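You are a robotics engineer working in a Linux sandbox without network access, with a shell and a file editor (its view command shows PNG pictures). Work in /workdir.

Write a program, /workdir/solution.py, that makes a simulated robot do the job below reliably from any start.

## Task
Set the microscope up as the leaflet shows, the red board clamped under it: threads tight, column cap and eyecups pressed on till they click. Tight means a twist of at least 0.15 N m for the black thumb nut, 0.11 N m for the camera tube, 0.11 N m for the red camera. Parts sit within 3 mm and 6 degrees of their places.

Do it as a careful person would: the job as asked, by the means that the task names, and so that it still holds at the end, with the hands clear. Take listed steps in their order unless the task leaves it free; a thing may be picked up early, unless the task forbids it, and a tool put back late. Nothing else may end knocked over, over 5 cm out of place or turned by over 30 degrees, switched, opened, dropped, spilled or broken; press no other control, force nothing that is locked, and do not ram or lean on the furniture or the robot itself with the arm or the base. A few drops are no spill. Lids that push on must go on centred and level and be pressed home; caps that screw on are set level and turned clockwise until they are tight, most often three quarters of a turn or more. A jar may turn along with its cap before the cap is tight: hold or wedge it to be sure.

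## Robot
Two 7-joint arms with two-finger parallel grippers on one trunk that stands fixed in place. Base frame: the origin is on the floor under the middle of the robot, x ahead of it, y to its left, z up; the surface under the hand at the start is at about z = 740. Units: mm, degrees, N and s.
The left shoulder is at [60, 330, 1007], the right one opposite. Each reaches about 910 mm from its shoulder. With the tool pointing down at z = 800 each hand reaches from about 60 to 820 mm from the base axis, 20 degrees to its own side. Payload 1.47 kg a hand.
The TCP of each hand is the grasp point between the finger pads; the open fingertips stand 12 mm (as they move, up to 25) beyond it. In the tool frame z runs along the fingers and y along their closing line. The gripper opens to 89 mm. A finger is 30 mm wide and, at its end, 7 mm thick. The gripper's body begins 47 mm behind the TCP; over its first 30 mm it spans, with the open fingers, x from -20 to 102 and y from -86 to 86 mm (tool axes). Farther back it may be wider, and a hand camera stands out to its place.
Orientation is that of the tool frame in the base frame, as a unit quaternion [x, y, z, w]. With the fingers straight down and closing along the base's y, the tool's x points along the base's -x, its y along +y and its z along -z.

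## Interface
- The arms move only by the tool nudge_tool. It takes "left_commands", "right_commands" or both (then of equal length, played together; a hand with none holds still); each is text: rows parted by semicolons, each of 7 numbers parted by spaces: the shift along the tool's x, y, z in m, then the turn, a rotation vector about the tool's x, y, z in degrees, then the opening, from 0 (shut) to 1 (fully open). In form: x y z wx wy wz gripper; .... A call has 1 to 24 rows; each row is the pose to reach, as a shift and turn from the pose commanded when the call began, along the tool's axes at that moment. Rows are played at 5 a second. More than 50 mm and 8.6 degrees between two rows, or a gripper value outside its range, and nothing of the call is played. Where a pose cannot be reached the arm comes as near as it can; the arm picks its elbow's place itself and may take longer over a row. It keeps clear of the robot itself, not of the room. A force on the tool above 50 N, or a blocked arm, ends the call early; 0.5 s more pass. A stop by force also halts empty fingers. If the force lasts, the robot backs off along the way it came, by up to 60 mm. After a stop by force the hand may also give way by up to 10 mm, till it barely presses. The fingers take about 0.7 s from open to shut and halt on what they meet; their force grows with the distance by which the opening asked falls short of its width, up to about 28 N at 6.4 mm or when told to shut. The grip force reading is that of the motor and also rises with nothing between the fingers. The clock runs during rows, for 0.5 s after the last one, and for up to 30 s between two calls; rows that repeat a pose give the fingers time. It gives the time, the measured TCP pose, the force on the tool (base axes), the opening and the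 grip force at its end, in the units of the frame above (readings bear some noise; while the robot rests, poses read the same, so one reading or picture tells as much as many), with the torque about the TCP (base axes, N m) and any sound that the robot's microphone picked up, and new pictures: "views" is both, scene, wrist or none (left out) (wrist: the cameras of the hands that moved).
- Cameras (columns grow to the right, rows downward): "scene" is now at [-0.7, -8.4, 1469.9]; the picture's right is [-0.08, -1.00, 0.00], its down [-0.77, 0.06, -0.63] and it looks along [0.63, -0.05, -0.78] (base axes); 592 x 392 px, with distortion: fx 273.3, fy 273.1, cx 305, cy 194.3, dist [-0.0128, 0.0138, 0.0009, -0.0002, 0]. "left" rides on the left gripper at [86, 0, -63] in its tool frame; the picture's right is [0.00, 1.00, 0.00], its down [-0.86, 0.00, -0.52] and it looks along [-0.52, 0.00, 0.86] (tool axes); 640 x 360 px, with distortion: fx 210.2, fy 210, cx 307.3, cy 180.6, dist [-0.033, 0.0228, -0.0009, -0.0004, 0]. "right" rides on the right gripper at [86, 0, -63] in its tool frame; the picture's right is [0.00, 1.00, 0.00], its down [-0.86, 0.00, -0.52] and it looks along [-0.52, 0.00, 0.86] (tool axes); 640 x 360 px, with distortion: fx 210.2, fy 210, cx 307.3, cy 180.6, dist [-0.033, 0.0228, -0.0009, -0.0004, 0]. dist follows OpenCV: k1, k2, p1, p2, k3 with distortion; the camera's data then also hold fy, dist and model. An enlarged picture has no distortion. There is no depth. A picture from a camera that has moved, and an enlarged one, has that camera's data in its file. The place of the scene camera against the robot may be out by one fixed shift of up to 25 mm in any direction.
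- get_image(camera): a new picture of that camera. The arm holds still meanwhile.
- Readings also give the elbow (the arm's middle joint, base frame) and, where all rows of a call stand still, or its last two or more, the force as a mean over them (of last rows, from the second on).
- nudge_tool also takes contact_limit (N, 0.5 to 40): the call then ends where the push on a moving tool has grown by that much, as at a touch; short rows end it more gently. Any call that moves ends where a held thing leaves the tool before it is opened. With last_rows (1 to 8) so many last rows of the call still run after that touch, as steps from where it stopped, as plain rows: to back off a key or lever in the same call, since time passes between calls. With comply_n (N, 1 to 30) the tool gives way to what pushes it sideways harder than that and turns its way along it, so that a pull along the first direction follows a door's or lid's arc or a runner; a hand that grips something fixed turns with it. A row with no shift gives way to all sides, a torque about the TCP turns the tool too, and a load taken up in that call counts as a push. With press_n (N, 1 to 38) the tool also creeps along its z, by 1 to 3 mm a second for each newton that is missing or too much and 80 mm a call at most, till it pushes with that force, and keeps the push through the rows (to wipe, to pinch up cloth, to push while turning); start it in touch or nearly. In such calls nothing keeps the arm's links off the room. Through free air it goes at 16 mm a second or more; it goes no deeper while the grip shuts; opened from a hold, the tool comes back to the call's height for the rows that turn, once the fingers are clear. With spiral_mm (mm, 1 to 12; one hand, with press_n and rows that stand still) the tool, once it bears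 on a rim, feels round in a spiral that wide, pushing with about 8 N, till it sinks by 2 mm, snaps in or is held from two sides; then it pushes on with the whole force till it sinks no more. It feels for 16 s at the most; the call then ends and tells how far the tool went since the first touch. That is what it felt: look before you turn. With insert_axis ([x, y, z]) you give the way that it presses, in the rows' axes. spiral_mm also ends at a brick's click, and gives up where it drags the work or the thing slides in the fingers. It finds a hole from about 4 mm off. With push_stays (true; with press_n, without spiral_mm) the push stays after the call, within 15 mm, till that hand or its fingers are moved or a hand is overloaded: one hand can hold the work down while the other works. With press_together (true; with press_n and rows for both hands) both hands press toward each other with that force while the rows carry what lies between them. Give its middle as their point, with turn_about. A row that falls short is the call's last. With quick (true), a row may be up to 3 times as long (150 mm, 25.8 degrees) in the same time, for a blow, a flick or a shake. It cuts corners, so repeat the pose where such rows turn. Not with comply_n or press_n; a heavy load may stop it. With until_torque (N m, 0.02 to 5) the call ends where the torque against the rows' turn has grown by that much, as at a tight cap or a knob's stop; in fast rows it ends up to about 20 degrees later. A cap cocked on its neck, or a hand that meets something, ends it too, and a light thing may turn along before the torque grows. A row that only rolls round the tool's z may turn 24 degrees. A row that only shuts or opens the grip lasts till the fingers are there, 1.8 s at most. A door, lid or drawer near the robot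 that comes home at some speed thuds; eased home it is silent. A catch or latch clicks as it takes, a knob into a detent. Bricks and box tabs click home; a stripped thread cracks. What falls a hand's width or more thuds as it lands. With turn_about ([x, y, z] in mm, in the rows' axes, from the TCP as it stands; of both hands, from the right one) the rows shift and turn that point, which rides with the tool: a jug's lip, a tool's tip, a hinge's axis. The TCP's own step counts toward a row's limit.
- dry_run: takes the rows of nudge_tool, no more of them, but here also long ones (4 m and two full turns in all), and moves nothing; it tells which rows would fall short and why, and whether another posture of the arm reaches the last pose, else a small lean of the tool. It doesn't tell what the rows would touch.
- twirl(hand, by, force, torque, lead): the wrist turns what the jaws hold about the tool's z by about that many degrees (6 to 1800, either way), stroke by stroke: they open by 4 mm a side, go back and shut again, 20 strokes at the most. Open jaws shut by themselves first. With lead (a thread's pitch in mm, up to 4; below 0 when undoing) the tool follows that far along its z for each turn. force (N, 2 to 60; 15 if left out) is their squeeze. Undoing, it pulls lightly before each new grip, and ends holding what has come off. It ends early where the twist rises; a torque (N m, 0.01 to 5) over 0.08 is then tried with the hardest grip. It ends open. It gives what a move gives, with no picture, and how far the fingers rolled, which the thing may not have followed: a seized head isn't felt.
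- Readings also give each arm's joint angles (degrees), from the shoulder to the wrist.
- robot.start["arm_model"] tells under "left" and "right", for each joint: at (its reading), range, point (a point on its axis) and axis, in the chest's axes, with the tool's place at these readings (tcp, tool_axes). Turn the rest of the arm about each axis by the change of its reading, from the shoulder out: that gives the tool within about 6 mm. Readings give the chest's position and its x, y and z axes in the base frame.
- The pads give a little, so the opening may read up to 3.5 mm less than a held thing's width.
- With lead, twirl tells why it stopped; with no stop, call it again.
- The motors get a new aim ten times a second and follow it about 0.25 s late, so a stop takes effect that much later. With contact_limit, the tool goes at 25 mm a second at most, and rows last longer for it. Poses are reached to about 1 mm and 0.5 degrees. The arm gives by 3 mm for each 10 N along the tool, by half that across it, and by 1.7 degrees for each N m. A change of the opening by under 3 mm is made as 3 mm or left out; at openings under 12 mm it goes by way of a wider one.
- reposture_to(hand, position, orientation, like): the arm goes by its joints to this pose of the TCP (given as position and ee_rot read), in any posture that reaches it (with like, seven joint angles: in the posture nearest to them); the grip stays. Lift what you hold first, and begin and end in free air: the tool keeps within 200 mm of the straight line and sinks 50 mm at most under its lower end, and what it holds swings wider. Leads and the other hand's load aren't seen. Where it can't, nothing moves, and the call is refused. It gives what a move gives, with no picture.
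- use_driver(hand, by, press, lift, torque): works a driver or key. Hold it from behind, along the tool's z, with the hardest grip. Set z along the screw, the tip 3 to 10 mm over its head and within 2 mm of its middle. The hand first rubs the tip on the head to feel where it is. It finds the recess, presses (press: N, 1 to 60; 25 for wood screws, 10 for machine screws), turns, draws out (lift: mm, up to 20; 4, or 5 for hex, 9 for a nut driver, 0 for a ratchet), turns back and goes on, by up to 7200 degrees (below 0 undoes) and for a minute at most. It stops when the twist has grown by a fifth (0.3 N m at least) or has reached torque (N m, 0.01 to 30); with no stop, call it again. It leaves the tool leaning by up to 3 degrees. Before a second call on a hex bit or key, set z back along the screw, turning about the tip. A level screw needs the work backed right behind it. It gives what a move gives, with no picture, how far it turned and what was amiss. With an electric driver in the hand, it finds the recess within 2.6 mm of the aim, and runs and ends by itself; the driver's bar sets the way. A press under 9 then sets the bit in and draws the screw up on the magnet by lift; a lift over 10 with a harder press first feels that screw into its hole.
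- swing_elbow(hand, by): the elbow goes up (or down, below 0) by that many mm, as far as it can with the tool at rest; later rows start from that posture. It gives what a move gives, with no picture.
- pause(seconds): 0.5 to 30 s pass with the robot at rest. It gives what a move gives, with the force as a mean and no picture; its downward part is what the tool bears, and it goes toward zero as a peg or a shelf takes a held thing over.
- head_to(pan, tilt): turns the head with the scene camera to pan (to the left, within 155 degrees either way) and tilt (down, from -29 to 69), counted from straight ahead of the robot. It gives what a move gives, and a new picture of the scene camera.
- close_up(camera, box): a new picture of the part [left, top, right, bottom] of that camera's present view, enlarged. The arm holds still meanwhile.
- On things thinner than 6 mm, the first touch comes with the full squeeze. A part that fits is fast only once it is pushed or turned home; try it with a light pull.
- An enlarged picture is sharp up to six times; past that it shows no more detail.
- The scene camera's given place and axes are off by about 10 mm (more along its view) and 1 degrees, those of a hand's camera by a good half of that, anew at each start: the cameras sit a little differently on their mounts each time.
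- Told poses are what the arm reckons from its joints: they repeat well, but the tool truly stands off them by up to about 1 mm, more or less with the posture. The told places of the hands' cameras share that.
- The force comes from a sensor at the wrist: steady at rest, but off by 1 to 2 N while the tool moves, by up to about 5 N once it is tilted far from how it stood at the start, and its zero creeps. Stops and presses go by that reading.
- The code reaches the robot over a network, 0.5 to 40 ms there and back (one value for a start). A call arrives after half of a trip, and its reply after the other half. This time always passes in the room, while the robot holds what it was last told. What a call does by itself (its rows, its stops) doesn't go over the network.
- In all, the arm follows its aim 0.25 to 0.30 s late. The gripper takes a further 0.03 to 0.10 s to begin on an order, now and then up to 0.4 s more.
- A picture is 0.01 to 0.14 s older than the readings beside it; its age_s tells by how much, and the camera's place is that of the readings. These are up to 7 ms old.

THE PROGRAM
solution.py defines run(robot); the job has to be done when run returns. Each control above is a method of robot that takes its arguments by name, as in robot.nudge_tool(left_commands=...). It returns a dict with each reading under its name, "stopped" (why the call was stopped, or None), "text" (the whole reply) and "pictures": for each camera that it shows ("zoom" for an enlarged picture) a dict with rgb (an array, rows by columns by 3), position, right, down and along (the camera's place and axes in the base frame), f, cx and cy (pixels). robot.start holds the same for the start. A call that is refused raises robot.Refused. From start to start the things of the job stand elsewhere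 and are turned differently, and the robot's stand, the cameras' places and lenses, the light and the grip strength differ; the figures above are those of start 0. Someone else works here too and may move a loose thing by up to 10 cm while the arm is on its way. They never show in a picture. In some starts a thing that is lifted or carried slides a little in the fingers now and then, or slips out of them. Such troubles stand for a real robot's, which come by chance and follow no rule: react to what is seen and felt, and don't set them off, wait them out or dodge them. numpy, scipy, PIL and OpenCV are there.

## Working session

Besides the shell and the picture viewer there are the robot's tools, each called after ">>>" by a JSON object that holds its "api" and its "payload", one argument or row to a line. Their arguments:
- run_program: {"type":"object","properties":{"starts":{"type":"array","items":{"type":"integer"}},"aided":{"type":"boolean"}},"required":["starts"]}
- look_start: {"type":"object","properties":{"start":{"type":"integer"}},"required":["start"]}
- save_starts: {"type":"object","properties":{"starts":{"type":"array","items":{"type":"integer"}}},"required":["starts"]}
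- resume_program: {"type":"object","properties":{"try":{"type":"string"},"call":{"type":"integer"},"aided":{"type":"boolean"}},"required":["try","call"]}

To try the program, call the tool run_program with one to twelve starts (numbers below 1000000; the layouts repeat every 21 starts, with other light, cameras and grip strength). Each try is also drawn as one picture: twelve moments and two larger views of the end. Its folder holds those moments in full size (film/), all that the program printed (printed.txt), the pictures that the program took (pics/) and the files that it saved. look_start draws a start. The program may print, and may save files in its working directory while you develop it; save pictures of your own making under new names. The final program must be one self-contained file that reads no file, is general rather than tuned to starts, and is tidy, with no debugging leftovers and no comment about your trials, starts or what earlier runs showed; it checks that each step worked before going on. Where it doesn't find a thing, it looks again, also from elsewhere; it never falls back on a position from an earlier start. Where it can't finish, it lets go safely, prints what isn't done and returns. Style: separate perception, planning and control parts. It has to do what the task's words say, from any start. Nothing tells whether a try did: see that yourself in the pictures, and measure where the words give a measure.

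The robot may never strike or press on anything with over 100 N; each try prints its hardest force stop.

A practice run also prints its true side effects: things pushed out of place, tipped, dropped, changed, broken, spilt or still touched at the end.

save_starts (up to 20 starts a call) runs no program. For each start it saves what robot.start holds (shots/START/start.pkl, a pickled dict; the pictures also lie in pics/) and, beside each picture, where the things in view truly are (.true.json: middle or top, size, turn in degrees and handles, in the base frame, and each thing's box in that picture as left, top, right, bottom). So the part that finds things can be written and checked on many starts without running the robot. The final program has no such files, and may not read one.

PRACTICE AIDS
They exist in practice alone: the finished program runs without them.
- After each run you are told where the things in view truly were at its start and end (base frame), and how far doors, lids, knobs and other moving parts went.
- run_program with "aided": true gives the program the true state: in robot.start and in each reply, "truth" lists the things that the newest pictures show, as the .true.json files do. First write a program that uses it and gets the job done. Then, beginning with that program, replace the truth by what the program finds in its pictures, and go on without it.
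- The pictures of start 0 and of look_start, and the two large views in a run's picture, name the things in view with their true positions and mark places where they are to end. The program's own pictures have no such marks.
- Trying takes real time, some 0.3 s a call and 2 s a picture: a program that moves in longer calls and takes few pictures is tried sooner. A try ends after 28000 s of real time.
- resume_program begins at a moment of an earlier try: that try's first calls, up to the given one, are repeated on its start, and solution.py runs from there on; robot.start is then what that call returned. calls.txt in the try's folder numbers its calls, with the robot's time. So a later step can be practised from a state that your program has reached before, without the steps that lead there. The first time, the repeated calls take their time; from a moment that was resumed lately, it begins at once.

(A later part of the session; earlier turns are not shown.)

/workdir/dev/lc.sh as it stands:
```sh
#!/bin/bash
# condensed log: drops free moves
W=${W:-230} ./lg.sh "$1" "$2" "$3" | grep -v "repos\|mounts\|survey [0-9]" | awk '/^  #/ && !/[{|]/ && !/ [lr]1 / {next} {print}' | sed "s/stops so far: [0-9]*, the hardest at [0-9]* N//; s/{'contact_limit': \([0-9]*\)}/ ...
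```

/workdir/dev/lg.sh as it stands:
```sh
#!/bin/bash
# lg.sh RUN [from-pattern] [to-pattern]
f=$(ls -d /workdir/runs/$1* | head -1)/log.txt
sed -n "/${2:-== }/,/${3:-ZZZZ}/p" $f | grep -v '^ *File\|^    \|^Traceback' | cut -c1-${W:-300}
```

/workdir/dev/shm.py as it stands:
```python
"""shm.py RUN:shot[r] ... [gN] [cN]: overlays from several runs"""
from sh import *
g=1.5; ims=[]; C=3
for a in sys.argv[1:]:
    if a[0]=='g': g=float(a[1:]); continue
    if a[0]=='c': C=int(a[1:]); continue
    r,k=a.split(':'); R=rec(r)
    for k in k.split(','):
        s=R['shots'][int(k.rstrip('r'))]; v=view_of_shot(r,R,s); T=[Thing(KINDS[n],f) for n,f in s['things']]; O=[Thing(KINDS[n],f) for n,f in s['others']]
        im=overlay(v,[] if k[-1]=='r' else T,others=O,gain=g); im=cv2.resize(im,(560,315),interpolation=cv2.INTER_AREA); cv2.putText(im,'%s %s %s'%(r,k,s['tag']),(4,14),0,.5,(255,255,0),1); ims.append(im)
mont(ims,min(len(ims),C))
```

```bash
cd /workdir/dev; export OMP_NUM_THREADS=1 OPENBLAS_NUM_THREADS=1; cat ../src/60_control.py; python3 shm.py 024_start5:141,164 024_start16:167,194 c2 2>&1 | tail -3
```

```text
# =====================================================================================
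# Control: one hand, with its camera and its senses
# =====================================================================================

class Trouble(Exception):
    """Something went otherwise than planned."""


class NoLeg(Trouble):
    """No way is known to move a thing on."""


class Slip(Trouble):
    """The fingers have lost what they held."""


def surroundings(body, margin):
    """Points round the body, as far as the margin from it."""
    points = carry(body.frame, body.shape.hull)
    return np.vstack([points + margin * side * axis for side in SIDES for axis in (X, Y, Z)])


def square(frame, reach):
    return carry(frame, [(x * reach, y * reach, 0) for x, y in CORNERS])


class Hand:
    """The aim is where the tool would be without a load; the rows of a call count from there."""

    MOST_ROWS, SWING, GIVE = 24, 7.0, np.array([0.15, 0.15, 0.3])

    def __init__(self, robot, limb):
        self.robot, self.limb, self.name = robot, limb, limb.name
        self.read(robot.start)
        self.camera = Camera(robot.start['pictures'][self.name], self.frame)
        self.aim, self.opening, self.clicked = self.frame, WIDEST, False
        self.load = self.held = None

    def read(self, reply):
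        def reading(name):
            return np.array(reply[f'{self.name}_{name}'], float)
        self.frame = pose(reading('position'), Rotation.from_quat(reading('ee_rot')).as_matrix())
        self.force, self.torque, self.width = reading('wrist_force'), reading('ft_torque'), float(reading('grip_width'))
        self.elbow, self.stopped, self.text = reading('elbow'), reply['stopped'], reply['text']

    def nudge(self, frames, **options):
        twists = [twist_of(inverse(self.aim) @ frame) / (1000, 1000, 1000, 1, 1, 1) for frame in frames]
        rows = ';'.join(' '.join(f'{value:.5f}' for value in (*twist, self.opening / WIDEST)) for twist in twists)
        try:
            self.read(self.robot.nudge_tool(**{f'{self.name}_commands': rows}, **options))
        except self.robot.Refused as refusal:
            raise Trouble(f'a move was refused: {refusal}') from None
        heard = self.text.partition('heard:')[2].partition('\n')[0]
        self.clicked |= 'snap' in heard or 'click' in heard
        if self.load:
            self.load.frame = self.frame @ self.held
            if self.width < 1.5 or 'left the tool' in self.text:
                self.aim, self.load = self.frame, None
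                raise Slip('it slipped out of the fingers')

    def play(self, frames, loaded=False, **options):
        """Sends the tool through the frames; tells whether it got to the last without a stop."""
        while len(frames):
            frames = [*self.steps(self.aim, frames[0], 48, 8.5), *frames[1:]]
            part, frames = frames[:self.MOST_ROWS], frames[self.MOST_ROWS:]
            self.nudge(part, **options)
            distance, angle = gap(part[-1], self.frame)
            if self.stopped or 'press_n' in options or distance > (15 if loaded else 2) or angle > 3:
                self.aim = self.frame
            else:
                self.aim = part[-1] if loaded else blend(part[-1], self.frame, 0.5)
            if self.stopped or distance > 15:
                return False
        return True

    @staticmethod
    def steps(start, end, stride, swing=SWING):
        distance, angle = gap(start, end)
        count = int(max(distance / stride, angle / swing)) + 1
        return [blend(start, end, (k + 1) / count) for k in range(count)]

    def glide(self, target, stride=30.0, **options):
        done = self.play(self.steps(self.aim, target, stride), **options)
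        return self.glide(target, stride, **options) if 'left the tool' in self.text else done

    def travel(self, target, bodies):
        """Takes the tool, with what it holds, to the target round the bodies."""
        balls = hand_balls(round(max(self.opening, self.width)), 12)
        if self.load:
            balls = np.vstack([balls, shape_balls(self.load.shape, self.held)])
        states = find_way(self.limb, self.aim, target, balls, [body for body in bodies if body is not self.load])
        if states is None:
            raise Trouble('there is no free way')
        frames = self.limb.along(states, 30 if self.load else 40, self.SWING)
        for part in np.array_split(frames, 3 if angle_between(target[:3, 2], -Z) > 40 else 1):
            if not self.play(part):
                self.limb.shunned.append(target)
                raise Trouble('the arm did not get there')
            if self.elbow[2] < self.limb.shoulder[2]:
                with suppress(self.robot.Refused):
                    self.read(self.robot.swing_elbow(hand=self.name, by=80))

    def take_posture(self, frame):
        """Goes to the frame by the joints, so that the elbow ends up and out."""
        with suppress(self.robot.Refused):
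            self.read(self.robot.reposture_to(
                hand=self.name, position=frame[:3, 3].tolist(), like=Joints.HOME.tolist(),
                orientation=Rotation.from_matrix(frame[:3, :3]).as_quat().tolist()))
            self.aim = self.frame

    def set_opening(self, opening):
        self.opening, self.load = float(np.clip(opening, 0, WIDEST)), None
        self.play([self.aim], loaded=True)

    def push(self, direction, newtons, rows, **options):
        """Creeps along the direction till the tool pushes with this force."""
        self.play([self.aim] * rows, press_n=newtons, insert_axis=(direction @ self.aim[:3, :3]).tolist(), **options)

    def bend(self, free):
        """How far the arm is bent by the force that has come on top of the free one."""
        return self.aim[:3, :3] @ (self.GIVE * ((self.force - free) @ self.aim[:3, :3]))

    def bear(self, force):
        """Moves by as much as the arm has to bend for the force on the tool to become this."""
        self.play([moved(self.aim, self.bend(force))] * 3, loaded=True)

    def relax(self, free):
        """Gives way till the tool no longer pushes."""
        for _ in range(3):
            if np.linalg.norm(self.force - free) > 4:
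                self.bear(free)
        self.aim = self.frame

    def moment_about(self, frame):
        """The torque (N m) on the tool about the frame's z."""
        return (self.torque + np.cross(self.frame[:3, 3] - frame[:3, 3], self.force) / 1000) @ frame[:3, 2]

    def view(self, box):
        picture = self.robot.close_up(camera=self.name, box=[int(round(side)) for side in box])['pictures']['zoom']
        return View(picture, self.camera, self.width)

    def view_of(self, points):
        return self.view(self.camera.box_round(carry(inverse(self.frame), points)))


# =====================================================================================
# Control: moves that go by feel
# =====================================================================================

def lower(hand, target, axis, guided, beyond=3.5):
    """Lowers the tool along the axis till it bears, slowly where it may touch; gives its height over the target."""
    heights = sorted({*np.arange(guided + 3, guided - 4, -1.2), *np.linspace(guided - 4, 3, 8 * (guided > 12)),
                      *np.arange(min(3, guided - 4), -beyond, -1.0)}, reverse=True)
    hand.glide(moved(target, axis * (guided + 5)), stride=12)
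    hand.play([moved(target, axis * height) for height in heights], contact_limit=5)
    return (hand.frame - target)[:3, 3] @ axis


def insert(hand, target, axis, step, free):
    """Takes the held thing down its guide, feeling round where it sticks; tells whether it got as far as it can go."""
    def astray():
        return gap(level_with(hand.frame, pose(target[:3, 3]) @ aligned(pose(), axis)), target)[0] > 4.5

    enough = 3.5 if not (step.twist or step.press) else min(step.guided + 2, 9.5)
    left = lower(hand, target, axis, step.guided, 3.5 if step.drop else 5)
    for _ in range(4 * (step.guided > 3)):
        if not enough - 1 < left < step.guided + 3.5 or astray():
            break
        bend = hand.bend(free)
        hand.glide(moved(hand.aim, bend - axis * (bend @ axis)))
        hand.push(-axis, 10, 3, spiral_mm=4)
        hand.relax(free)
        before, left = left, (hand.frame - target)[:3, 3] @ axis
        if left > before - 1.5:
            break
    return left < enough and not astray()


def press(hand, target, axis, line):
    """Sets the fingertips down along the axis and presses against the line, harder and harder, till something clicks."""
    free = hand.force
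    lower(hand, target, axis, 9)
    for newtons in (10, 15, 20, 24, 28, 32, 35, 38, 40, 41, 42, 42):
        if not hand.clicked and gap(hand.frame, target)[0] < 11:
            hand.bear(free + newtons * line)
    hand.relax(free)
    hand.glide(moved(target, 30 * axis), stride=10)


class Screwing:
    """Runs a held thing down its thread stroke by stroke, and tightens it in small turns."""

    NUDGE, SLACK, DRAG = 3.0, 0.06, 0.12
    SNUG, RISE = 0.04, 0.004

    def __init__(self, hand, step, visit, free):
        self.hand, self.step, self.visit, self.free = hand, step, visit, free
        self.thing, self.tool, self.width = hand.load, inverse(hand.held), hand.width
        self.start, self.angle = hand.aim @ hand.held, 0.0
        self.idles, self.twists = [], [0.0] * 3

    def turn_to(self, angle, pace=8.2, **options):
        angles = np.linspace(self.angle, angle, int(abs(angle - self.angle) / pace) + 2)[1:]
        done = self.hand.play([self.start @ turn(Z, -each) @ self.tool for each in angles], loaded=True, **options)
        self.angle = angle if done else -twist_of(inverse(self.start) @ self.hand.aim @ inverse(self.tool))[5]
        return done

    def centre(self):
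        """Shifts the axis to where the fingers feel it."""
        across = self.hand.bend(self.free) @ self.start[:3, :3] * (1, 1, 0)
        self.start = self.start @ pose(0.7 * across.clip(-1, 1))

    def engage(self):
        """Makes the first stroke slowly and under a light push, so that the thread takes."""
        hand, axis = self.hand, self.visit.frame[:3, 2]
        for _ in range(3):
            if abs((hand.force - self.free) @ axis - 3.5) > 1.5:
                hand.bear(self.free + 4 * axis)
        self.start = hand.aim @ hand.held
        self.turn_to(STROKE, 4, until_torque=0.15)

    def regrip(self):
        """Goes back for another stroke, noting what the sensor reads with open fingers at both its ends."""
        hand = self.hand
        hand.set_opening(self.visit.opening)
        if self.angle < STROKE - 20:
            self.turn_to(STROKE)
        at_end, height = hand.moment_about(self.start), carry(inverse(self.visit.frame), self.start[:3, 3])[2]
        self.start = self.start @ shift(z=-self.step.lead * STROKE / 360 * (height > -1.5))
        self.turn_to(0)
        self.idles.append((hand.moment_about(self.start), at_end))
        self.free = hand.force
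        hand.set_opening(0)
        if hand.width < self.width - 4:
            raise Slip('it is no longer on its thread')
        self.centre()

    def feel(self):
        """The twist (N m) with which the thing resists, as the median of the last readings."""
        idle = np.interp(self.angle, (0, STROKE), np.mean(self.idles[-5:], axis=0))
        self.twists.append(self.hand.moment_about(self.start) - idle)
        return np.median(self.twists[-3:])

    def run(self, enough):
        """Turns till the twist is more than enough, or stays level as the fingers slip; gives that twist."""
        strokes = int(360 / STROKE * (self.step.guided / self.step.lead + 2))
        self.engage()
        careful = 6 * (self.angle < STROKE)
        self.regrip()
        for _ in range(strokes + 400):
            if self.angle > STROKE - 1:
                if len(self.idles) > strokes:
                    break
                self.regrip()
            if careful:
                self.turn_to(min(self.angle + self.NUDGE, STROKE))
            elif not self.turn_to(STROKE, until_torque=0.1):
                careful = 6
            twist = self.feel()
            self.thing.frame = self.start @ turn(Z, -self.angle)
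            if twist > enough:
                return twist
            if np.sum(np.greater(self.twists[-30:], self.DRAG)) >= 24:
                return np.median(self.twists[-15:])
            careful = 5 if twist > self.SLACK or self.twists[-1] > 1.5 * self.SLACK else max(careful - 1, 0)
            if not careful:
                self.centre()
        return 0.0

    def tighten(self):
        return self.run(1.5 * self.step.twist) > self.step.twist

    def snug(self):
        """Turns till the thing bears, and back till it only just does; tells whether it came to bear."""
        twist = self.run(0.07)
        self.turn_to(self.angle - np.clip((twist - self.SNUG) / self.RISE, 0, 25))
        return twist > self.SNUG
```

```bash
cd /workdir/dev; cat ../src/45_scene.py; cat shm.py
```

```text
# =====================================================================================
# Perception: what is known of the table, kept up to date by close looks
# =====================================================================================

FIXTURES = [kind for kind in KINDS.values() if not kind.loose]


class Scene:
    def __init__(self):
        self.things, self.placed, self.sighted, self.outline = [], {}, set(), None

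    def others(self, *things):
        return [thing for thing in self.things if thing not in things]

    def loose(self, kind):
        return [thing for thing in self.things if thing.kind is kind and thing not in self.placed.values()]

    def evidence(self, views, explained):
        evidence = [Evidence(view, self.outline) for view in views]
        for item, body in product(evidence, explained):
            item.explain(body)
        return evidence

    def find_fixtures(self, views, finger_views):
        """Finds the table and what stands fixed on it, and with their help how the cameras sit."""
        cameras = {view.camera for view in views}
        for camera in cameras:
            camera.table_colour = table_colour_of([view for view in views if view.camera is camera])
            calibrate_mount([view for view in finger_views if view.camera is camera])
        self.outline = table_outline(self.evidence(views, ()))
        evidence = self.evidence(views, ())
        self.things = [guess.thing for guess in find_things(FIXTURES, evidence, self.outline)]
        for leaflet in self.loose(KINDS['leaflet']):
            slid = [Guess(Thing(leaflet.kind, leaflet.frame @ shift(y=slide))) for slide in range(-96, 97, 12)]
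            leaflet.frame = best_of(slid, self.evidence(views, self.others(leaflet)), self.others(leaflet)).thing.frame
        self.placed = {thing.kind.name: thing for thing in self.things if thing.kind.name == 'base'}
        flat = [thing for thing in self.things if thing.kind.name != 'leaflet']
        sightings = [(thing, view) for thing in flat for view in views_of(thing, evidence, len(views))]
        sightings += [(view.cover[0], view.uncovered()) for view in finger_views]
        unknowns = [FreeMount(camera.mount) for camera in cameras]
        unknowns += [FreeBody([thing], (8, 8, 0.5, 0.1, 0.1, 3)) for thing in flat]
        fit_edges(sightings, unknowns, stages=COARSE_TO_FINE + COARSE_TO_FINE[-1:])

    def find_loose(self, kinds, views):
        """Keeps the loose things that are still where they were and seeks the rest; tells whether all are sure."""
        fixed = [thing for thing in self.things if not thing.kind.loose or thing in self.placed.values()]
        evidence, missing, kept, unsure = self.evidence(views, fixed), list(kinds), [], []
        for thing in self.others(*fixed):
            guess = best_of([Guess(Thing(thing.kind, thing.frame))], evidence, self.others(thing))
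            still = thing.kind.apart(thing.frame, guess.thing.frame)[0] < 4
            if still and guess.support * guess.poise > Guess.SURE and guess.share > 0.1 and thing.kind in missing:
                kept.append(thing)
                missing.remove(thing.kind)
            else:
                unsure.append(replace(guess, thing=thing))
        for item, thing in product(evidence, kept):
            item.explain(thing)
        found = find_things(missing, evidence, self.outline, fixed + kept)
        for guess in found:
            self.settle(guess.thing, guess.thing.centre + Z)
        elsewhere = [old for old in unsure if all(
            new.thing.kind is not old.thing.kind or old.thing.kind.apart(old.thing.frame, new.thing.frame)[0] > 12
            for new in found)]
        ranked = [(guess.support, guess.thing) for guess in found]
        ranked += [(max(old.support * old.poise, Guess.SURE * (old.thing in self.sighted)), old.thing) for old in elsewhere]
        doubts = 0
        for support, thing in sorted(ranked, key=lambda item: -item[0]):
            if thing.kind in missing:
                missing.remove(thing.kind)
                kept.append(thing)
                doubts += support < Guess.SURE
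        self.things = fixed + kept
        return not missing and not doubts

    def settle(self, thing, eye):
        """Takes a thing that is seen nearly in a stable attitude, or nearly on a top, to be so; gives its slack."""
        slack = np.array([1.5, 1.5, 1.5, 2, 2, 2.0])
        if thing.kind.unrest(thing.frame) < 3:
            thing.frame, slack[3:5] = thing.kind.levelled(thing.frame), 0.01
        corners = carry(thing.frame, thing.shape.hull)
        foot = corners[corners[:, 2] < corners[:, 2].min() + 0.3].mean(axis=0)
        fixtures = [other for other in self.things if not other.kind.loose]
        tops = [top for top in TOPS if all(other.distance([[*foot[:2], top + 4]])[0] > -1.5 for other in fixtures)]
        rise = min((top - corners[:, 2].min() for top in tops), key=abs, default=np.inf)
        if -3.5 < rise < 6:
            sight = unit(eye - thing.centre)
            thing.frame, slack[2] = moved(thing.frame, sight * rise / max(sight[2], 0.5)), 0.05
        return slack

    def refit(self, thing, views):
        """Fits a lying thing to close views; tells whether it is there."""
        def scouted(frame, spread):
            trial = Thing(kind, frame)
            return Guess(trial, support=scout_edges([trial], views, np.array(spread), others)).weigh(evidence).prop(others)

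        def worth(guess):
            return guess.support * guess.poise

        def credit(guess):
            return max(guess.support - 0.15, 0) * guess.poise * len(visible_edges(guess.thing, views[-1], others)[0])

        kind, others = thing.kind, self.others(thing)
        evidence = self.evidence(views, others)
        frames = [thing.frame, kind.levelled(thing.frame)][:1 + (kind.unrest(thing.frame) > 1.5)]
        guess = max((scouted(frame, (2.5, 2.5, 1.5, 1.5, 1.5, 3)) for frame in frames), key=worth)
        if worth(guess) < Guess.CLEAR:
            rivals = variants(kind, thing.frame, evidence, True)
            best_of(rivals, evidence, others)
            guess = max([guess, *(rival for rival in rivals if worth(rival) > 1.15 * worth(guess))], key=worth)
        if thing not in self.sighted or worth(guess) < Guess.CLEAR:
            rivals = [scouted(frame, (2.5, 2.5, 2.5, 6, 6, 3)) for frame in lookalikes(guess.thing, views[-1].eye)]
            guess = max([guess, *(rival for rival in rivals if credit(rival) > 1.1 * credit(guess))], key=credit)
        if guess.support < (Guess.FAIR if guess.share > 0.02 else Guess.CLEAR):
            return False
        thing.frame = kind.righted(guess.thing.frame)
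        heed_mark(thing, evidence)
        scout_edges([thing], views[-1:], self.settle(thing, views[-1].eye), others)
        self.sighted.add(thing)
        return True

    def refit_held(self, thing, view):
        """Fits a thing between the pads, where it can only have turned or slid, far only downward; tells if it is seen."""
        tool, others, expected, best = view.tool, self.others(thing), thing.frame, 0.0
        down = unit(tool[:3, 1] * tool[2, 1] - Z)
        stages = [(1, 0), (2.5, 0), (1, 2), *((2, slide) for slide in range(8, 29, 5))]
        for scale, slide in stages[:2 if thing.kind.soft else None]:
            trial = Thing(thing.kind, moved(expected, slide * down))
            if slide == 2:
                evidence = self.evidence([view], others)
                trial.frame = climb(trial.shape, trial.frame, evidence, (4, 0, 4, 0, 8, 0), axes=tool[:3, :3])
            spread = np.array([2 * scale, 0.3, scale, 0.3, 2 * scale, 0.3])
            support = scout_edges([trial], [view], spread, others, tool)
            if support > max(1.25 * best, Guess.CLEAR if slide else Guess.LIKELY):
                best, thing.frame = support, trial.frame
            if best > Guess.CLEAR:
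                break
        return best > 0

    def refit_stand(self, views):
        """Fits what has been set up so far, as a whole; tells whether it is there."""
        stand = list(self.placed.values())
        base = stand[0].frame
        upright = shift(*base[:2, 3], TABLE) @ turn(Z, heading(base[:3, 0])) @ inverse(base)
        expected, best = [upright @ thing.frame for thing in stand], 0.0
        for scale in (1, 3, 8):
            trials = [Thing(thing.kind, frame) for thing, frame in zip(stand, expected)]
            spread = np.array([2 * scale, 2 * scale, 0.1, 0.02, 0.02, 0.7 * scale])
            support = scout_edges(trials, views, spread, self.others(*stand))
            if support > max(1.2 * best, Guess.LIKELY):
                best = support
                for thing, trial in zip(stand, trials):
                    thing.frame = trial.frame
            if best > Guess.SURE:
                break
        return best > 0

    def refit_placed(self, things, views, play):
        """Fits a thing on the microscope, with those that it bears, within its play (mm; across, along its z)."""
        spread = np.array([play[0], play[0], play[1], 1.2 * play[0], 1.2 * play[0], 1.5 * play[0]])
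        return scout_edges(things, views, spread, self.others(*things), things[0].frame @ pose(things[0].shape.centre))
"""shm.py RUN:shot[r] ... [gN] [cN]: overlays from several runs"""
from sh import *
g=1.5; ims=[]; C=3
for a in sys.argv[1:]:
    if a[0]=='g': g=float(a[1:]); continue
    if a[0]=='c': C=int(a[1:]); continue
    r,k=a.split(':'); R=rec(r)
    for k in k.split(','):
        s=R['shots'][int(k.rstrip('r'))]; v=view_of_shot(r,R,s); T=[Thing(KINDS[n],f) for n,f in s['things']]; O=[Thing(KINDS[n],f) for n,f in s['others']]
        im=overlay(v,[] if k[-1]=='r' else T,others=O,gain=g); im=cv2.resize(im,(560,315),interpolation=cv2.INTER_AREA); cv2.putText(im,'%s %s %s'%(r,k,s['tag']),(4,14),0,.5,(255,255,0),1); ims.append(im)
mont(ims,min(len(ims),C))
```

View /tmp/m.png

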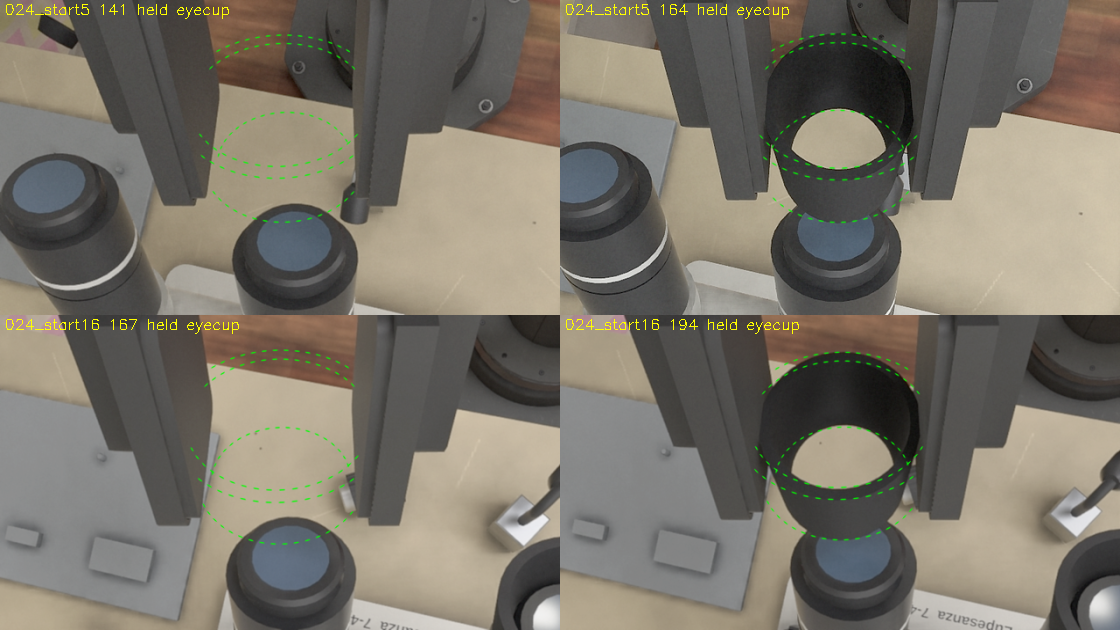

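```bash
cd /workdir/dev; W=200 ./lg.sh 024_start5 "== left eyecup" "== right eyecup" | head -30; echo; for r in ../runs/02[234]_start*; do n=$(basename $r); grep -A14 "plan.* eyecup \(left\|right\)" $r/log.txt | grep -E "^  #" | grep -E " w(2[3-9]|3[0-6])\.[0-9] " | head -8 | awk -v n=$n '{for(i=1;i<=NF;i++) if($i ~ /^w[0-9]/) s=s" "$i"/"$(i+1)} END{print n, s}'; done; grep -n "eyecup" ../src/20_parts.py
```

```text
== left eyecup  call 661  real 2140s
 plan 4.6s eyecup left w35 g0/0.0 (438,-20,740 l0 r196 o49)>(538,90,1048 l30 r230 o42)
  #662 t1272 nudge l14 p(438.9 -21.1 909.9) F(-1.1 -0.7 -0.3) T(0.09 -0.13 0.05) w88.3 g0  
 refit eyecup True (436.6 -21.2 747.0) tilt 0.0 d (-1.8 -0.7 -0.0) a0.0 q(0.91 0.36 0.47 0.45 0.87) shot 139
  #664 t1273 nudge l3 p(437.5 -20.8 832.9) F(-0.6 -0.4 0.0) T(0.07 -0.07 0.03) w49.7 g0  
 refit eyecup True (438.3 -19.7 747.0) tilt 0.0 d (1.7 1.5 -0.0) a0.0 q(0.59 0.88) shot 140
  #666 t1275 nudge l2 p(438.5 -19.1 802.4) F(-0.4 -0.2 -0.5) T(0.04 -0.04 0.04) w49.7 g0  
  #667 t1278 nudge l12 p(438.4 -19.5 767.4) F(-0.9 -0.4 -0.1) T(0.07 -0.11 0.04) w49.7 g0 {'contact_limit': 6} 
  #668 t1279 nudge l1 p(438.5 -19.6 767.5) F(-1.3 -0.7 0.1) T(0.10 -0.17 0.04) w26.9 g1  
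  #669 t1281 nudge l9 p(438.3 -20.6 808.1) F(-1.0 -0.5 -0.1) T(0.08 -0.11 0.03) w27.1 g1 {'contact_limit': 18} 
  #670 t1286 nudge l21 p(509.1 89.3 1099.0) F(-0.5 -0.9 0.3) T(0.13 -0.01 0.08) w26.5 g0  heard: thud, thud
 held False (0.0 0.0 0.0 -0.0 -0.0 0.0) q(0.08 0.10) shot 141
 !! TROUBLE it is not in the fingers
  #672 t1287 nudge l1 p(509.1 89.3 1099.2) F(-0.8 -0.6 0.1) T(0.09 -0.06 0.06) w35.6 g0  heard: thud, thud, thud
  #673 t1290 nudge l5 p(483.6 89.2 1142.4) F(-0.9 -0.6 0.0) T(0.09 -0.08 0.06) w35.6 g0 {'contact_limit': 15} 
  #674 t1295 nudge l24 p(299.8 479.4 1060.4) F(-1.3 -0.9 -0.1) T(0.14 -0.17 0.03) w35.6 g0  
  #675 t1296 repos l1 p(299.5 479.7 1060.3) F(-1.0 -1.1 -0.2) T(0.15 -0.13 0.04) w35.6 g0  
  #676 t1302 nudge l24 p(406.1 585.8 1054.5) F(-0.9 -0.9 -0.2) T(0.14 -0.11 0.03) w88.8 g0  
  #677 t1306 nudge l16 p(476.8 654.5 1050.0) F(-0.7 -0.3 -0.2) T(0.05 -0.07 0.03) w88.8 g0  
  #679 t1311 nudge l24 p(475.3 523.8 1049.4) F(-0.6 -0.8 0.4) T(0.12 -0.06 0.03) w88.8 g0  
  #680 t1316 nudge l24 p(476.4 391.8 1050.0) F(-0.9 -0.7 -0.2) T(0.10 -0.10 0.04) w88.8 g0  
  #681 t1318 nudge l4 p(475.3 369.8 1050.5) F(-0.7 -0.6 0.3) T(0.09 -0.07 0.04) w88.8 g0  
  #683 t1320 nudge l6 p(476.3 160.8 1049.3) F(-0.7 -0.2 0.1) T(0.04 -0.10 0.04) w88.8 g0  
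  #685 t1322 nudge l6 p(644.4 159.4 1049.5) F(-0.9 -0.6 0.4) T(0.10 -0.08 0.05) w88.8 g0  
  #687 t1324 nudge l6 p(644.9 369.6 1051.0) F(-1.0 -1.0 0.3) T(0.16 -0.09 0.07) w88.8 g0  
  #689 t1327 nudge l14 p(299.4 479.0 1059.9) F(-1.4 -0.9 0.6) T(0.12 -0.17 0.03) w88.8 g0  
  #690 t1328 repos l1 p(300.1 479.7 1060.1) F(-1.0 -0.5 -0.2) T(0.07 -0.11 0.04) w88.8 g0  
  #691 t1333 nudge r24 p(405.0 -600.0 1054.2) F(-0.2 -0.9 0.5) T(0.15 -0.02 0.00) w88.8 g0  
  #692 t1337 nudge r16 p(475.9 -679.9 1050.3) F(0.0 -0.8 0.6) T(0.14 -0.01 0.00) w88.8 g0  
  #694 t1343 nudge r24 p(475.9 -532.9 1050.3) F(0.3 -1.0 0.3) T(0.15 0.02 0.00) w88.8 g0  

022_start3 
023_start3 
024_start0  w25.2/g2 w25.2/g1 w25.2/g1 w25.2/g2 w33.2/g19 w27.3/g1 w27.3/g1 w27.3/g1
024_start1  w27.2/g1 w27.2/g2 w27.2/g1 w27.2/g1 w34.0/g16 w27.6/g1 w27.6/g0 w27.6/g1
024_start10  w27.3/g1 w27.3/g1 w27.3/g1 w33.2/g15 w34.6/g21 w27.3/g1 w27.3/g1 w27.3/g1
024_start12  w27.2/g1 w26.9/g1 w27.2/g1 w27.2/g1 w32.6/g13 w27.2/g1 w27.2/g1 w27.2/g1
024_start13 
024_start14  w27.5/g1 w27.5/g1 w27.5/g1 w27.5/g1 w33.7/g14 w27.2/g1 w27.2/g1 w27.2/g1
024_start15 
024_start16  w27.6/g0 w27.2/g1 w27.2/g1 w27.2/g1 w33.1/g13 w27.2/g0 w26.8/g0 w26.8/g0
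024_start2  w25.2/g2 w25.2/g2 w25.2/g2 w25.2/g2 w32.4/g19 w27.2/g1 w27.2/g1 w27.2/g1
024_start4  w27.4/g1 w27.4/g1 w27.4/g1 w33.7/g15 w35.1/g25 w27.4/g1 w27.4/g2 w27.4/g1
024_start5  w26.9/g1 w27.1/g1 w26.5/g0 w35.6/g0 w35.6/g0 w35.6/g0 w25.3/g2 w25.3/g2
024_start8 
195:    Kind('eyecup', EYECUP, Kind.ROUND, soft=True),
```

```bash
cd /workdir/dev; cat x_cup.py | head -60; ls ../runs | tr '\n' ' '
```

```text
_so = Hand.set_opening
def _so2(s, o): return _so(s, _Dev.cup if abs(o - 30) < .01 else o)
Hand.set_opening = _so2
def _run(robot):
    job = Job(robot); job.first_survey(); sc, P = job.scene, job.planner
    for k, opening in enumerate((28, 26, 24, 21, 26, 28)):
        cups = sorted(sc.loose(KINDS['eyecup']), key=lambda t: t.centre[0])
        if not cups: break
        cup = cups[k % len(cups)]; _Dev.cup = opening; say('== cup', opening)
        try:
            leg = job.approach(lambda step: P.route(cup, [lying_station(cup)], sc.others(cup))[1], STEPS[0]); job.leg = leg; hand = job.hands[leg.limb.name]
            say(_desc(leg))
            hand.set_opening(30); say('EMPTY'); t = Thing(cup.kind, hand.frame @ inverse(leg.grasp.tool)); v = hand.view_of(surroundings(t, 6)); sc.refit_held(t, v); hand.set_opening(leg.pick.opening)
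            job.pick(hand, leg); job.sight(hand)
            hand.travel(hand.limb.home, sc.things); hand.play([hand.aim] * 3); job.sight(hand)
            job.put_down(hand, leg.pick); job.go_home(hand)
        except Trouble as e:
            for h in job.hands.values(): h.load = None
            job.clear_hands()
    for k in range(3):
        say('== board', k)
        try:
            board = sc.loose(KINDS['board'])[0]
            def plan(step): return P.route(board, [min((s for s in spare_stations(board, sc.things, sc.outline)), key=lambda s: s.cost)], sc.others(board))[1]
            job.move(plan, STEPS[1]); say(_desc(job.leg))
        except Trouble as e: job.clear_hands()
002_start1 003_start1 004_start1 005_start1 006_start8 007_start0 007_start1 007_start2 007_start3 007_start4 007_start5 007_start6 007_start7 007_start8 007_start9 008_start10 008_start11 008_start12 008_start13 008_start14 008_start15 008_start16 008_start17 008_start18 008_start19 009_start1 010_start1 011_start1 012_start0 013_start0 013_start1 014_start0 014_start1 015_start1 016_start1 017_start0 017_start1 017_start8 017_start9 018_start0 018_start1 018_start2 018_start3 018_start4 018_start5 018_start8 018_start9 019_start0 019_start1 019_start5 020_start0 020_start1 020_start10 020_start11 020_start2 020_start3 020_start4 020_start5 020_start6 020_start7 020_start8 020_start9 021_start3 022_start3 023_start3 024_start0 024_start1 024_start10 024_start12 024_start13 024_start14 024_start15 024_start16 024_start2 024_start4 024_start5 024_start8 
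```

```bash
cd /workdir/dev; grep -l "== cup" ../runs/*/log.txt; f=$(grep -l "== cup" ../runs/*/log.txt | tail -1); sed -n '/== cup/,/== board/p' $f | grep -v repos | grep -E "==|held|TROUB|w[123][0-9]\.|w[0-9]\." | cut -c1-150 | head -90; grep -n "^EYECUP" -A4 ../src/20_parts.py; grep -n "^EYEPIECE" -A4 ../src/20_parts.py
```

```text
../runs/019_start0/log.txt
../runs/019_start1/log.txt
../runs/019_start5/log.txt
== cup 28
  #41 t88 nudge l1 p(438.5 -18.1 832.3) F(0.4 0.2 -0.5) T(-0.04 0.06 -0.01) w28.1 g0  
 held False (0.0 0.0 0.0 0.0 0.0 0.0) q(0.15 0.17 0.20 0.23) shot 14
  #46 t95 nudge l1 p(437.3 -19.6 767.3) F(0.5 0.3 0.1) T(-0.03 0.09 0.00) w28.3 g1  
  #47 t97 nudge l9 p(438.2 -20.0 807.8) F(0.6 0.0 0.0) T(0.01 0.10 -0.01) w28.3 g1 {'contact_limit': 18} 
 held True (-0.4 0.0 0.8 -0.0 0.3 0.0) q(0.37 0.39 0.32 0.29) shot 15
  #49 t103 nudge l24 p(301.4 480.3 1060.9) F(0.5 0.4 0.0) T(-0.06 0.07 0.00) w28.3 g2  
  #50 t104 nudge l3 p(301.8 479.9 1061.0) F(0.5 0.5 -0.1) T(-0.08 0.07 0.00) w28.3 g1  
 held True (-0.5 -0.0 0.5 0.0 -0.4 -0.0) q(0.41 0.41 0.25 0.00) shot 16
  #52 t110 nudge l24 p(436.8 -19.4 806.2) F(0.3 0.2 0.0) T(-0.02 0.07 -0.01) w28.3 g1  
 held True (-0.2 -0.0 0.3 -0.0 -0.1 0.0) q(0.41 0.40 0.34 0.35) shot 17
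  #54 t112 nudge l3 p(438.0 -19.6 781.3) F(1.4 -0.1 0.3) T(0.00 0.23 -0.01) w28.3 g1  
  #55 t115 nudge l14 p(437.7 -19.5 765.0) F(0.7 0.5 2.5) T(-0.05 0.16 -0.01) w28.3 g1 {'contact_limit': 5} 
== cup 26
  #64 t130 nudge r1 p(677.9 -423.1 834.7) F(0.1 -0.1 0.0) T(0.00 0.02 0.00) w26.0 g0  
 held False (0.0 -0.0 -0.0 0.0 0.0 0.0) q(0.03 0.05 0.00 0.00) shot 20
  #69 t136 nudge r1 p(677.2 -421.7 769.9) F(0.1 0.1 0.3) T(-0.01 -0.02 0.00) w26.9 g2  
  #70 t139 nudge r8 p(676.6 -421.9 810.0) F(0.0 0.0 0.1) T(0.00 0.01 -0.01) w26.9 g2 {'contact_limit': 18} 
 held True (-0.5 0.0 0.6 -0.0 0.4 0.0) q(0.32 0.34 0.18 0.11) shot 21
  #72 t144 nudge r18 p(298.8 -479.6 1058.7) F(0.1 -0.1 0.0) T(0.01 0.03 0.00) w26.9 g2  
  #73 t145 nudge r3 p(298.9 -479.6 1058.7) F(0.0 -0.1 -0.1) T(0.01 0.02 0.00) w26.9 g1  
 held True (-0.3 -0.0 0.3 0.0 0.0 0.0) q(0.30 0.30 0.19 0.00) shot 22
  #75 t149 nudge r18 p(675.9 -420.2 808.2) F(-0.1 0.0 0.1) T(0.00 -0.01 0.00) w26.9 g1  
 held True (-21.1 -0.0 26.5 0.0 -19.5 0.0) q(0.34 0.35 0.44 0.41) shot 23
  #77 t151 nudge r3 p(685.2 -412.2 817.0) F(0.6 0.1 0.1) T(-0.01 0.10 0.01) w26.9 g2  
  #78 t154 nudge r14 p(684.8 -412.8 798.5) F(0.3 -0.1 0.2) T(0.01 0.06 0.01) w26.9 g1 {'contact_limit': 5} 
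== cup 24
  #87 t167 nudge l1 p(438.9 -20.6 832.6) F(0.6 0.3 -0.4) T(-0.05 0.09 -0.01) w24.4 g0  
 held False (-0.0 -0.0 0.0 -0.0 -0.0 -0.0) q(0.05 0.08 0.21 0.00) shot 26
  #92 t174 nudge l1 p(439.4 -20.4 767.9) F(0.0 0.1 0.5) T(-0.02 0.05 -0.01) w24.8 g2  
  #93 t176 nudge l8 p(439.2 -20.2 807.8) F(0.3 -0.1 -0.3) T(0.02 0.05 0.00) w24.8 g2 {'contact_limit': 18} 
 held True (-0.3 -0.0 0.7 0.0 0.3 -0.0) q(0.35 0.37 0.25 0.23) shot 27
  #95 t183 nudge l22 p(301.0 479.1 1061.0) F(0.4 -0.1 -0.2) T(0.01 0.06 0.00) w24.8 g2  
  #96 t184 nudge l3 p(300.9 479.1 1061.0) F(0.4 -0.2 -0.1) T(0.02 0.07 0.00) w24.8 g2  
 held True (-0.2 0.0 0.2 -0.0 -0.3 -0.0) q(0.33 0.34 0.19 0.00) shot 28
  #98 t189 nudge l22 p(441.2 -18.7 806.0) F(0.6 -0.5 0.3) T(0.08 0.10 0.00) w24.8 g1  
 held True (-0.3 0.0 0.4 -0.0 0.1 -0.0) q(0.36 0.37 0.26 0.33) shot 29
  #100 t191 nudge l3 p(438.8 -20.4 782.0) F(0.5 0.5 -0.1) T(-0.07 0.09 0.00) w24.8 g3  
  #101 t194 nudge l14 p(438.6 -20.8 767.3) F(-0.5 0.2 3.3) T(0.12 0.11 -0.01) w25.3 g3 {'contact_limit': 5} 
== cup 21
 !! TROUBLE it is not where it was
== cup 26
  #116 t222 nudge r1 p(438.9 -20.4 832.5) F(0.0 -0.2 0.1) T(0.04 0.02 0.00) w26.5 g0  
 held False (0.0 -0.0 -0.0 0.0 0.0 -0.0) q(0.04 0.05 0.04 0.00) shot 33
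  #121 t228 nudge r1 p(438.8 -21.0 767.2) F(0.1 0.0 0.1) T(0.01 0.00 0.00) w25.3 g2  
  #122 t230 nudge r9 p(438.3 -20.0 807.9) F(0.1 -0.1 0.0) T(0.01 0.01 -0.01) w25.3 g2 {'contact_limit': 18} 
 held True (-0.4 -0.0 0.4 0.0 0.4 0.0) q(0.28 0.28 0.14 0.26) shot 34
  #124 t236 nudge r21 p(298.2 -480.0 1058.7) F(-0.1 0.1 0.0) T(-0.02 0.00 -0.01) w25.3 g2  
  #125 t237 nudge r3 p(298.2 -480.0 1058.7) F(0.0 0.0 0.1) T(0.00 0.02 -0.01) w25.3 g2  
 held True (-0.2 0.0 0.2 -0.0 0.1 0.0) q(0.29 0.30 0.36 0.00) shot 35
  #127 t242 nudge r21 p(440.1 -22.3 806.1) F(0.0 0.0 -0.2) T(0.00 0.00 -0.01) w25.3 g2  
 held True (-0.2 0.0 0.2 -0.0 -0.1 -0.0) q(0.28 0.28 0.19 0.25) shot 36
  #129 t244 nudge r3 p(439.0 -20.0 781.2) F(0.0 0.0 -0.1) T(0.01 0.01 0.00) w25.3 g2  
  #130 t247 nudge r14 p(439.3 -19.8 766.1) F(-1.1 -0.6 3.0) T(0.00 0.02 -0.02) w25.5 g2 {'contact_limit': 5} 
== cup 28
  #139 t260 nudge l1 p(439.7 -20.3 832.7) F(0.1 -0.3 0.0) T(0.04 0.03 0.00) w28.1 g0  
 held False (-0.0 0.0 0.0 -0.0 -0.0 -0.0) q(0.03 0.04 0.03 0.00) shot 39
  #144 t266 nudge l1 p(439.5 -20.8 767.6) F(0.3 -0.1 0.4) T(-0.02 0.04 -0.01) w28.3 g2  
  #145 t269 nudge l9 p(438.7 -20.4 808.0) F(0.2 -0.2 0.0) T(0.03 0.04 -0.01) w28.3 g0 {'contact_limit': 18} 
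 held True (-1.2 -0.1 0.8 0.0 0.1 0.0) q(0.42 0.44 0.39 0.41) shot 40
  #147 t274 nudge l22 p(300.1 480.3 1060.6) F(-0.3 -0.1 -0.1) T(0.01 -0.02 0.00) w28.3 g2  
  #148 t276 nudge l3 p(300.6 479.6 1060.6) F(-0.3 -0.1 0.0) T(0.01 -0.03 0.00) w28.3 g1  
 held True (-0.5 -0.0 0.5 0.0 -0.3 0.0) q(0.38 0.39 0.24 0.00) shot 41
  #150 t281 nudge l22 p(439.7 -20.6 808.3) F(0.6 -0.5 -0.1) T(0.05 0.12 0.00) w28.3 g1  
 held True (-0.3 0.1 0.3 -0.0 -0.1 -0.0) q(0.44 0.45 0.39 0.37) shot 42
  #152 t282 nudge l3 p(440.1 -22.5 782.3) F(0.4 -0.3 -0.2) T(0.03 0.08 0.00) w28.3 g1  
  #153 t286 nudge l14 p(440.3 -23.0 766.4) F(0.0 -0.7 1.9) T(0.07 0.01 0.00) w28.3 g1 {'contact_limit': 5} 
== board 0
69:EYECUP = Shape([drum('dark', 31, 0, 14, flare=2.5, bore=13)], spacing=2)
70-TUBE = Shape([drum('dark', 29, 0, 35, fillet=0.6), drum('metal', 20, 35, 41.5, fillet=1.2)], spacing=2)
71-CAMERA = Shape([
72-    drum('metal', 30, 0, 7.3),
73-    block('red', 41.6, 41.6, 7.3, 43),
62:EYEPIECE = Shape([
63-    drum('metal', 23, 0, 20, fillet=1.2),
64-    drum('dark', 30, 20, 24.4),
65-    drum('pale', 30, 24.4, 26.4),
66-    drum('dark', 30, 26.4, 42, fillet=0.5),
```

```bash
cd /workdir/dev; W=210 ./lc.sh 024_start13 "== holder" "== right nut" | grep -v "^  #.* l1 \|^  #.* r1 " | head -80
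```

```text
== holder  call 36  real 421s
 plan 3.8s holder right w52 g7/1.0 (640,-151,740 l7 r289 o66)>(602,59,759 l7 r122 o59)
 refit holder True (641.2 -151.0 757.5) tilt 0.0 d (0.3 0.1 -0.0) a0.3 q(0.84 0.56) s12
 refit holder True (640.9 -151.1 757.5) tilt 0.0 d (-0.2 -0.1 -0.0) a0.2 q(0.78 0.44) s13
  #43 t96 r12 p(640.8 -140.4 767.1) F(0.1 -0.4 0.2) T(0.06 0.02 -0.01) w66.0 g0 c6 
  #45 t100 r8 p(640.4 -140.4 807.3) F(0.2 -0.2 -2.5) T(0.06 0.03 -0.01) w52.0 g28 c18 
 held True (-0.7 -0.1 1.1 0.1 0.2 -0.3) q(0.72) s14
 stand True base (602.0 59.5 739.8 0.0 -0.0 -0.1) q(0.67) s16
  #51 t113 r12 p(602.2 49.7 787.0) F(0.1 -0.4 -1.7) T(0.04 0.05 0.02) w52.0 g28 c5 row12 TOUCH
 lower left -1.1
 insert True (0.2 0.3 -1.1)
 stand True base (602.3 59.6 739.8 0.0 -0.0 -0.1) q(0.70) s18
 placed holder (0.2 -0.1 -1.2 -0.1 -0.0 -0.1) q(0.74) s19
 check felt (0.2 0.4 -1.1 0.3 -0.1 0.1) seen (0.4 0.4 -1.2 0.2 -0.1 0.0) at (602.7 59.9 776.1)
 TRUTH holder 602,61,777 y90 t0
== board  call 58  real 484s
 plan 3.4s board right w34 g0/0.0 (544,-178,753 l0 r110 o48)>(602,59,776 l0 r125 o41)
 refit board True (545.1 -178.0 755.0) tilt 0.0 d (0.8 0.2 0.0) a0.0 q(0.90 0.89) s20
 refit board True (544.5 -178.1 755.0) tilt 0.0 d (-0.5 -0.1 0.0) a0.0 q(0.76 0.93) s21
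  #64 t131 r12 p(545.5 -178.9 775.3) F(-0.2 -0.4 0.3) T(0.06 -0.03 0.00) w48.3 g0 c6 
  #66 t135 r9 p(544.9 -178.2 815.1) F(-0.1 -0.6 -0.2) T(0.09 -0.01 -0.01) w34.0 g27 c18 
 held True (0.4 0.1 -0.3 0.1 -0.0 -0.0) q(0.91) s22
 stand True base (602.0 59.9 739.8 0.0 -0.0 -0.1) q(0.63) s24
 placed holder (0.0 -0.1 -0.2 -1.0 -0.2 0.0) q(0.72) s25
  #71 t142 r8 p(602.2 59.2 798.9) F(0.1 -0.4 0.8) T(0.07 0.04 0.00) w34.0 g28 c5 row8 TOUCH
 lower left -0.0
 insert True (0.0 -0.3 -0.0)
 stand True base (602.5 59.6 739.9 0.0 -0.0 -0.0) q(0.66) s27
 placed holder (0.0 0.6 -0.2 0.8 0.0 -0.0) q(0.73) s28
 placed board (-0.5 5.1 1.1 1.3 0.0 0.5) q(0.83) s29
 stand True base (602.5 59.2 739.6 -0.0 -0.0 0.2) q(0.42) s31
 placed holder (-0.1 -0.2 -0.5 -0.2 0.1 -0.1) q(0.60) s32
 placed board (-0.6 3.3 1.5 4.1 -0.4 -0.5) q(0.71) s33
 check felt (0.0 -0.8 7.3 -0.2 -0.0 0.2) seen (-0.6 2.5 1.5 3.8 -0.4 -0.4) at (602.1 62.3 776.2)
 TRUTH holder 602,61,777 y90 t0; board 602,66,777 y-89 t2
== left clamp  call 87  real 537s
 plan 2.4s clamp right w34 g7/0.6 (541,-258,753 l2 r190 o48)>(602,103,778 l8 r40 o41)
 refit clamp True (541.2 -258.3 757.0) tilt 0.0 d (0.5 -0.1 -0.9) a5.4 q(0.86 0.95 0.94) s34
 refit clamp True (541.2 -258.3 757.0) tilt 0.0 d (0.0 -0.1 -0.0) a0.2 q(0.89 0.83) s35
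  #93 t184 r12 p(536.0 -257.1 779.6) F(0.0 -0.4 -0.1) T(0.06 0.01 -0.02) w48.8 g0 c6 
  #95 t187 r9 p(536.6 -258.2 820.8) F(-0.2 -0.4 0.0) T(0.06 -0.02 -0.01) w34.0 g28 c18 
 held True (-0.0 0.1 0.1 -0.0 -0.9 0.0) q(0.85) s36
 stand True base (602.1 59.3 739.9 0.0 0.0 -0.0) q(0.44) s38
 placed holder (0.3 0.1 -0.1 0.2 0.4 -0.1) q(0.42) s39
  #101 t202 r20 p(607.3 104.0 805.8) F(-1.3 -0.9 3.4) T(-0.02 0.04 0.01) w34.0 g28 c5 
 lower left -0.8
 insert True (-0.0 0.2 -0.8)
 stand True base (601.9 59.5 739.9 0.0 0.0 -0.0) q(0.47) s41
 placed holder (0.2 0.1 -0.1 0.1 -0.2 0.2) q(0.45) s42
 placed clamp (1.4 0.9 0.6 -1.1 -1.1 0.8) q(0.85) s43
 check felt (-0.0 -0.1 7.4 0.2 -0.0 0.2) seen (1.3 0.8 0.7 -0.9 -1.1 1.0) at (604.0 105.1 779.4)
 TRUTH holder 602,61,777 y90 t0; board 602,66,777 y-89 t2; clamp 603,105,782 y89 t5
== right clamp  call 111  real 585s
 plan 1.2s clamp right w34 g7/0.6 (538,-324,753 l2 r183 o48)>(602,16,778 l7 r33 o41)
 refit clamp True (539.1 -324.8 757.0) tilt 0.0 d (1.0 -0.4 -1.0) a5.8 q(0.81 0.93 0.92) s44
 refit clamp True (538.3 -325.3 757.0) tilt 0.0 d (-0.8 -0.4 -0.0) a0.1 q(0.78 0.80) s45
  #117 t227 r12 p(533.8 -324.6 780.0) F(-0.1 -0.5 0.2) T(0.07 -0.02 -0.01) w48.3 g0 c6 
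  #119 t230 r9 p(533.1 -324.7 820.2) F(0.0 -0.3 -0.1) T(0.03 0.01 -0.01) w34.0 g28 c18 
 held True (0.0 0.0 0.0 -0.0 -0.8 0.0) q(0.82) s46
 stand True base (601.9 59.5 740.0 -0.0 0.0 0.1) q(0.42) s48
 placed holder (0.3 -0.2 0.1 -0.4 -0.5 0.1) q(0.45) s49
  #125 t242 r20 p(608.0 15.8 820.3) F(0.1 -0.3 0.1) T(0.04 0.02 0.01) w34.0 g28 c5 row8 TOUCH
 lower left 14.4
  #127 t247 r3 p(607.1 15.3 803.0) F(0.1 -0.4 0.5) T(0.06 0.05 0.01) w34.0 g28 {'press_n': 10, 'spiral_mm': 4} the right tool went since the first touch: [-0.9, -0.8, -17.7] | stopped in row 3 (right hand
 insert True (-0.6 -0.9 -2.9)
 stand True base (602.4 59.7 739.9 -0.0 0.0 -0.1) q(0.48) s51
 placed holder (-0.1 -0.8 0.0 0.2 0.9 0.3) q(0.48) s52
 placed clamp (-0.0 0.9 0.1 -1.6 -1.5 0.6) q(0.85) s53
 check felt (-0.3 -0.8 5.0 -0.5 0.2 0.4) seen (-0.4 0.1 0.1 -2.1 -1.3 1.0) at (603.5 15.5 778.8)
 TRUTH holder 602,60,777 y90 t0; board 602,65,777 y-89 t2; clamp 603,105,782 y89 t5; clamp 603,16,780 y89 t6
== left nut  call 137  real 630s
 plan 1.0s nut right w24 g27/1.7 (810,-44,740 l28 r181 o38)>(603,103,782 l27 r136 o31)
 refit nut True (811.7 -45.5 746.5) tilt 0.0 d (0.7 -0.6 -0.0) a0.0 q(0.84 0.66 0.91 0.60 0.79) s54
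 refit nut True (811.5 -45.0 746.5) tilt 0.0 d (-0.2 0.5 -0.0) a0.0 q(0.72 0.84) s55
  #143 t271 r12 p(808.5 -45.8 771.7) F(0.4 -0.2 0.0) T(0.04 0.07 0.04) w38.9 g0 c6 
  #145 t276 r8 p(808.4 -45.2 810.9) F(0.2 -0.1 -0.2) T(0.04 0.04 0.03) w23.7 g28 c18 
 held True (0.3 0.1 0.3 -0.0 -0.4 -0.0) q(0.53) s56
 stand True base (601.6 59.7 740.0 -0.0 -0.0 0.0) q(0.46) s58
 placed holder (-0.2 -0.9 0.0 0.2 -1.1 -0.2) q(0.44) s59
  #150 t285 r14 p(600.8 100.3 821.9) F(1.2 1.9 0.3) T(0.18 0.12 0.06) w23.2 g28 c5 row9 TOUCH
```

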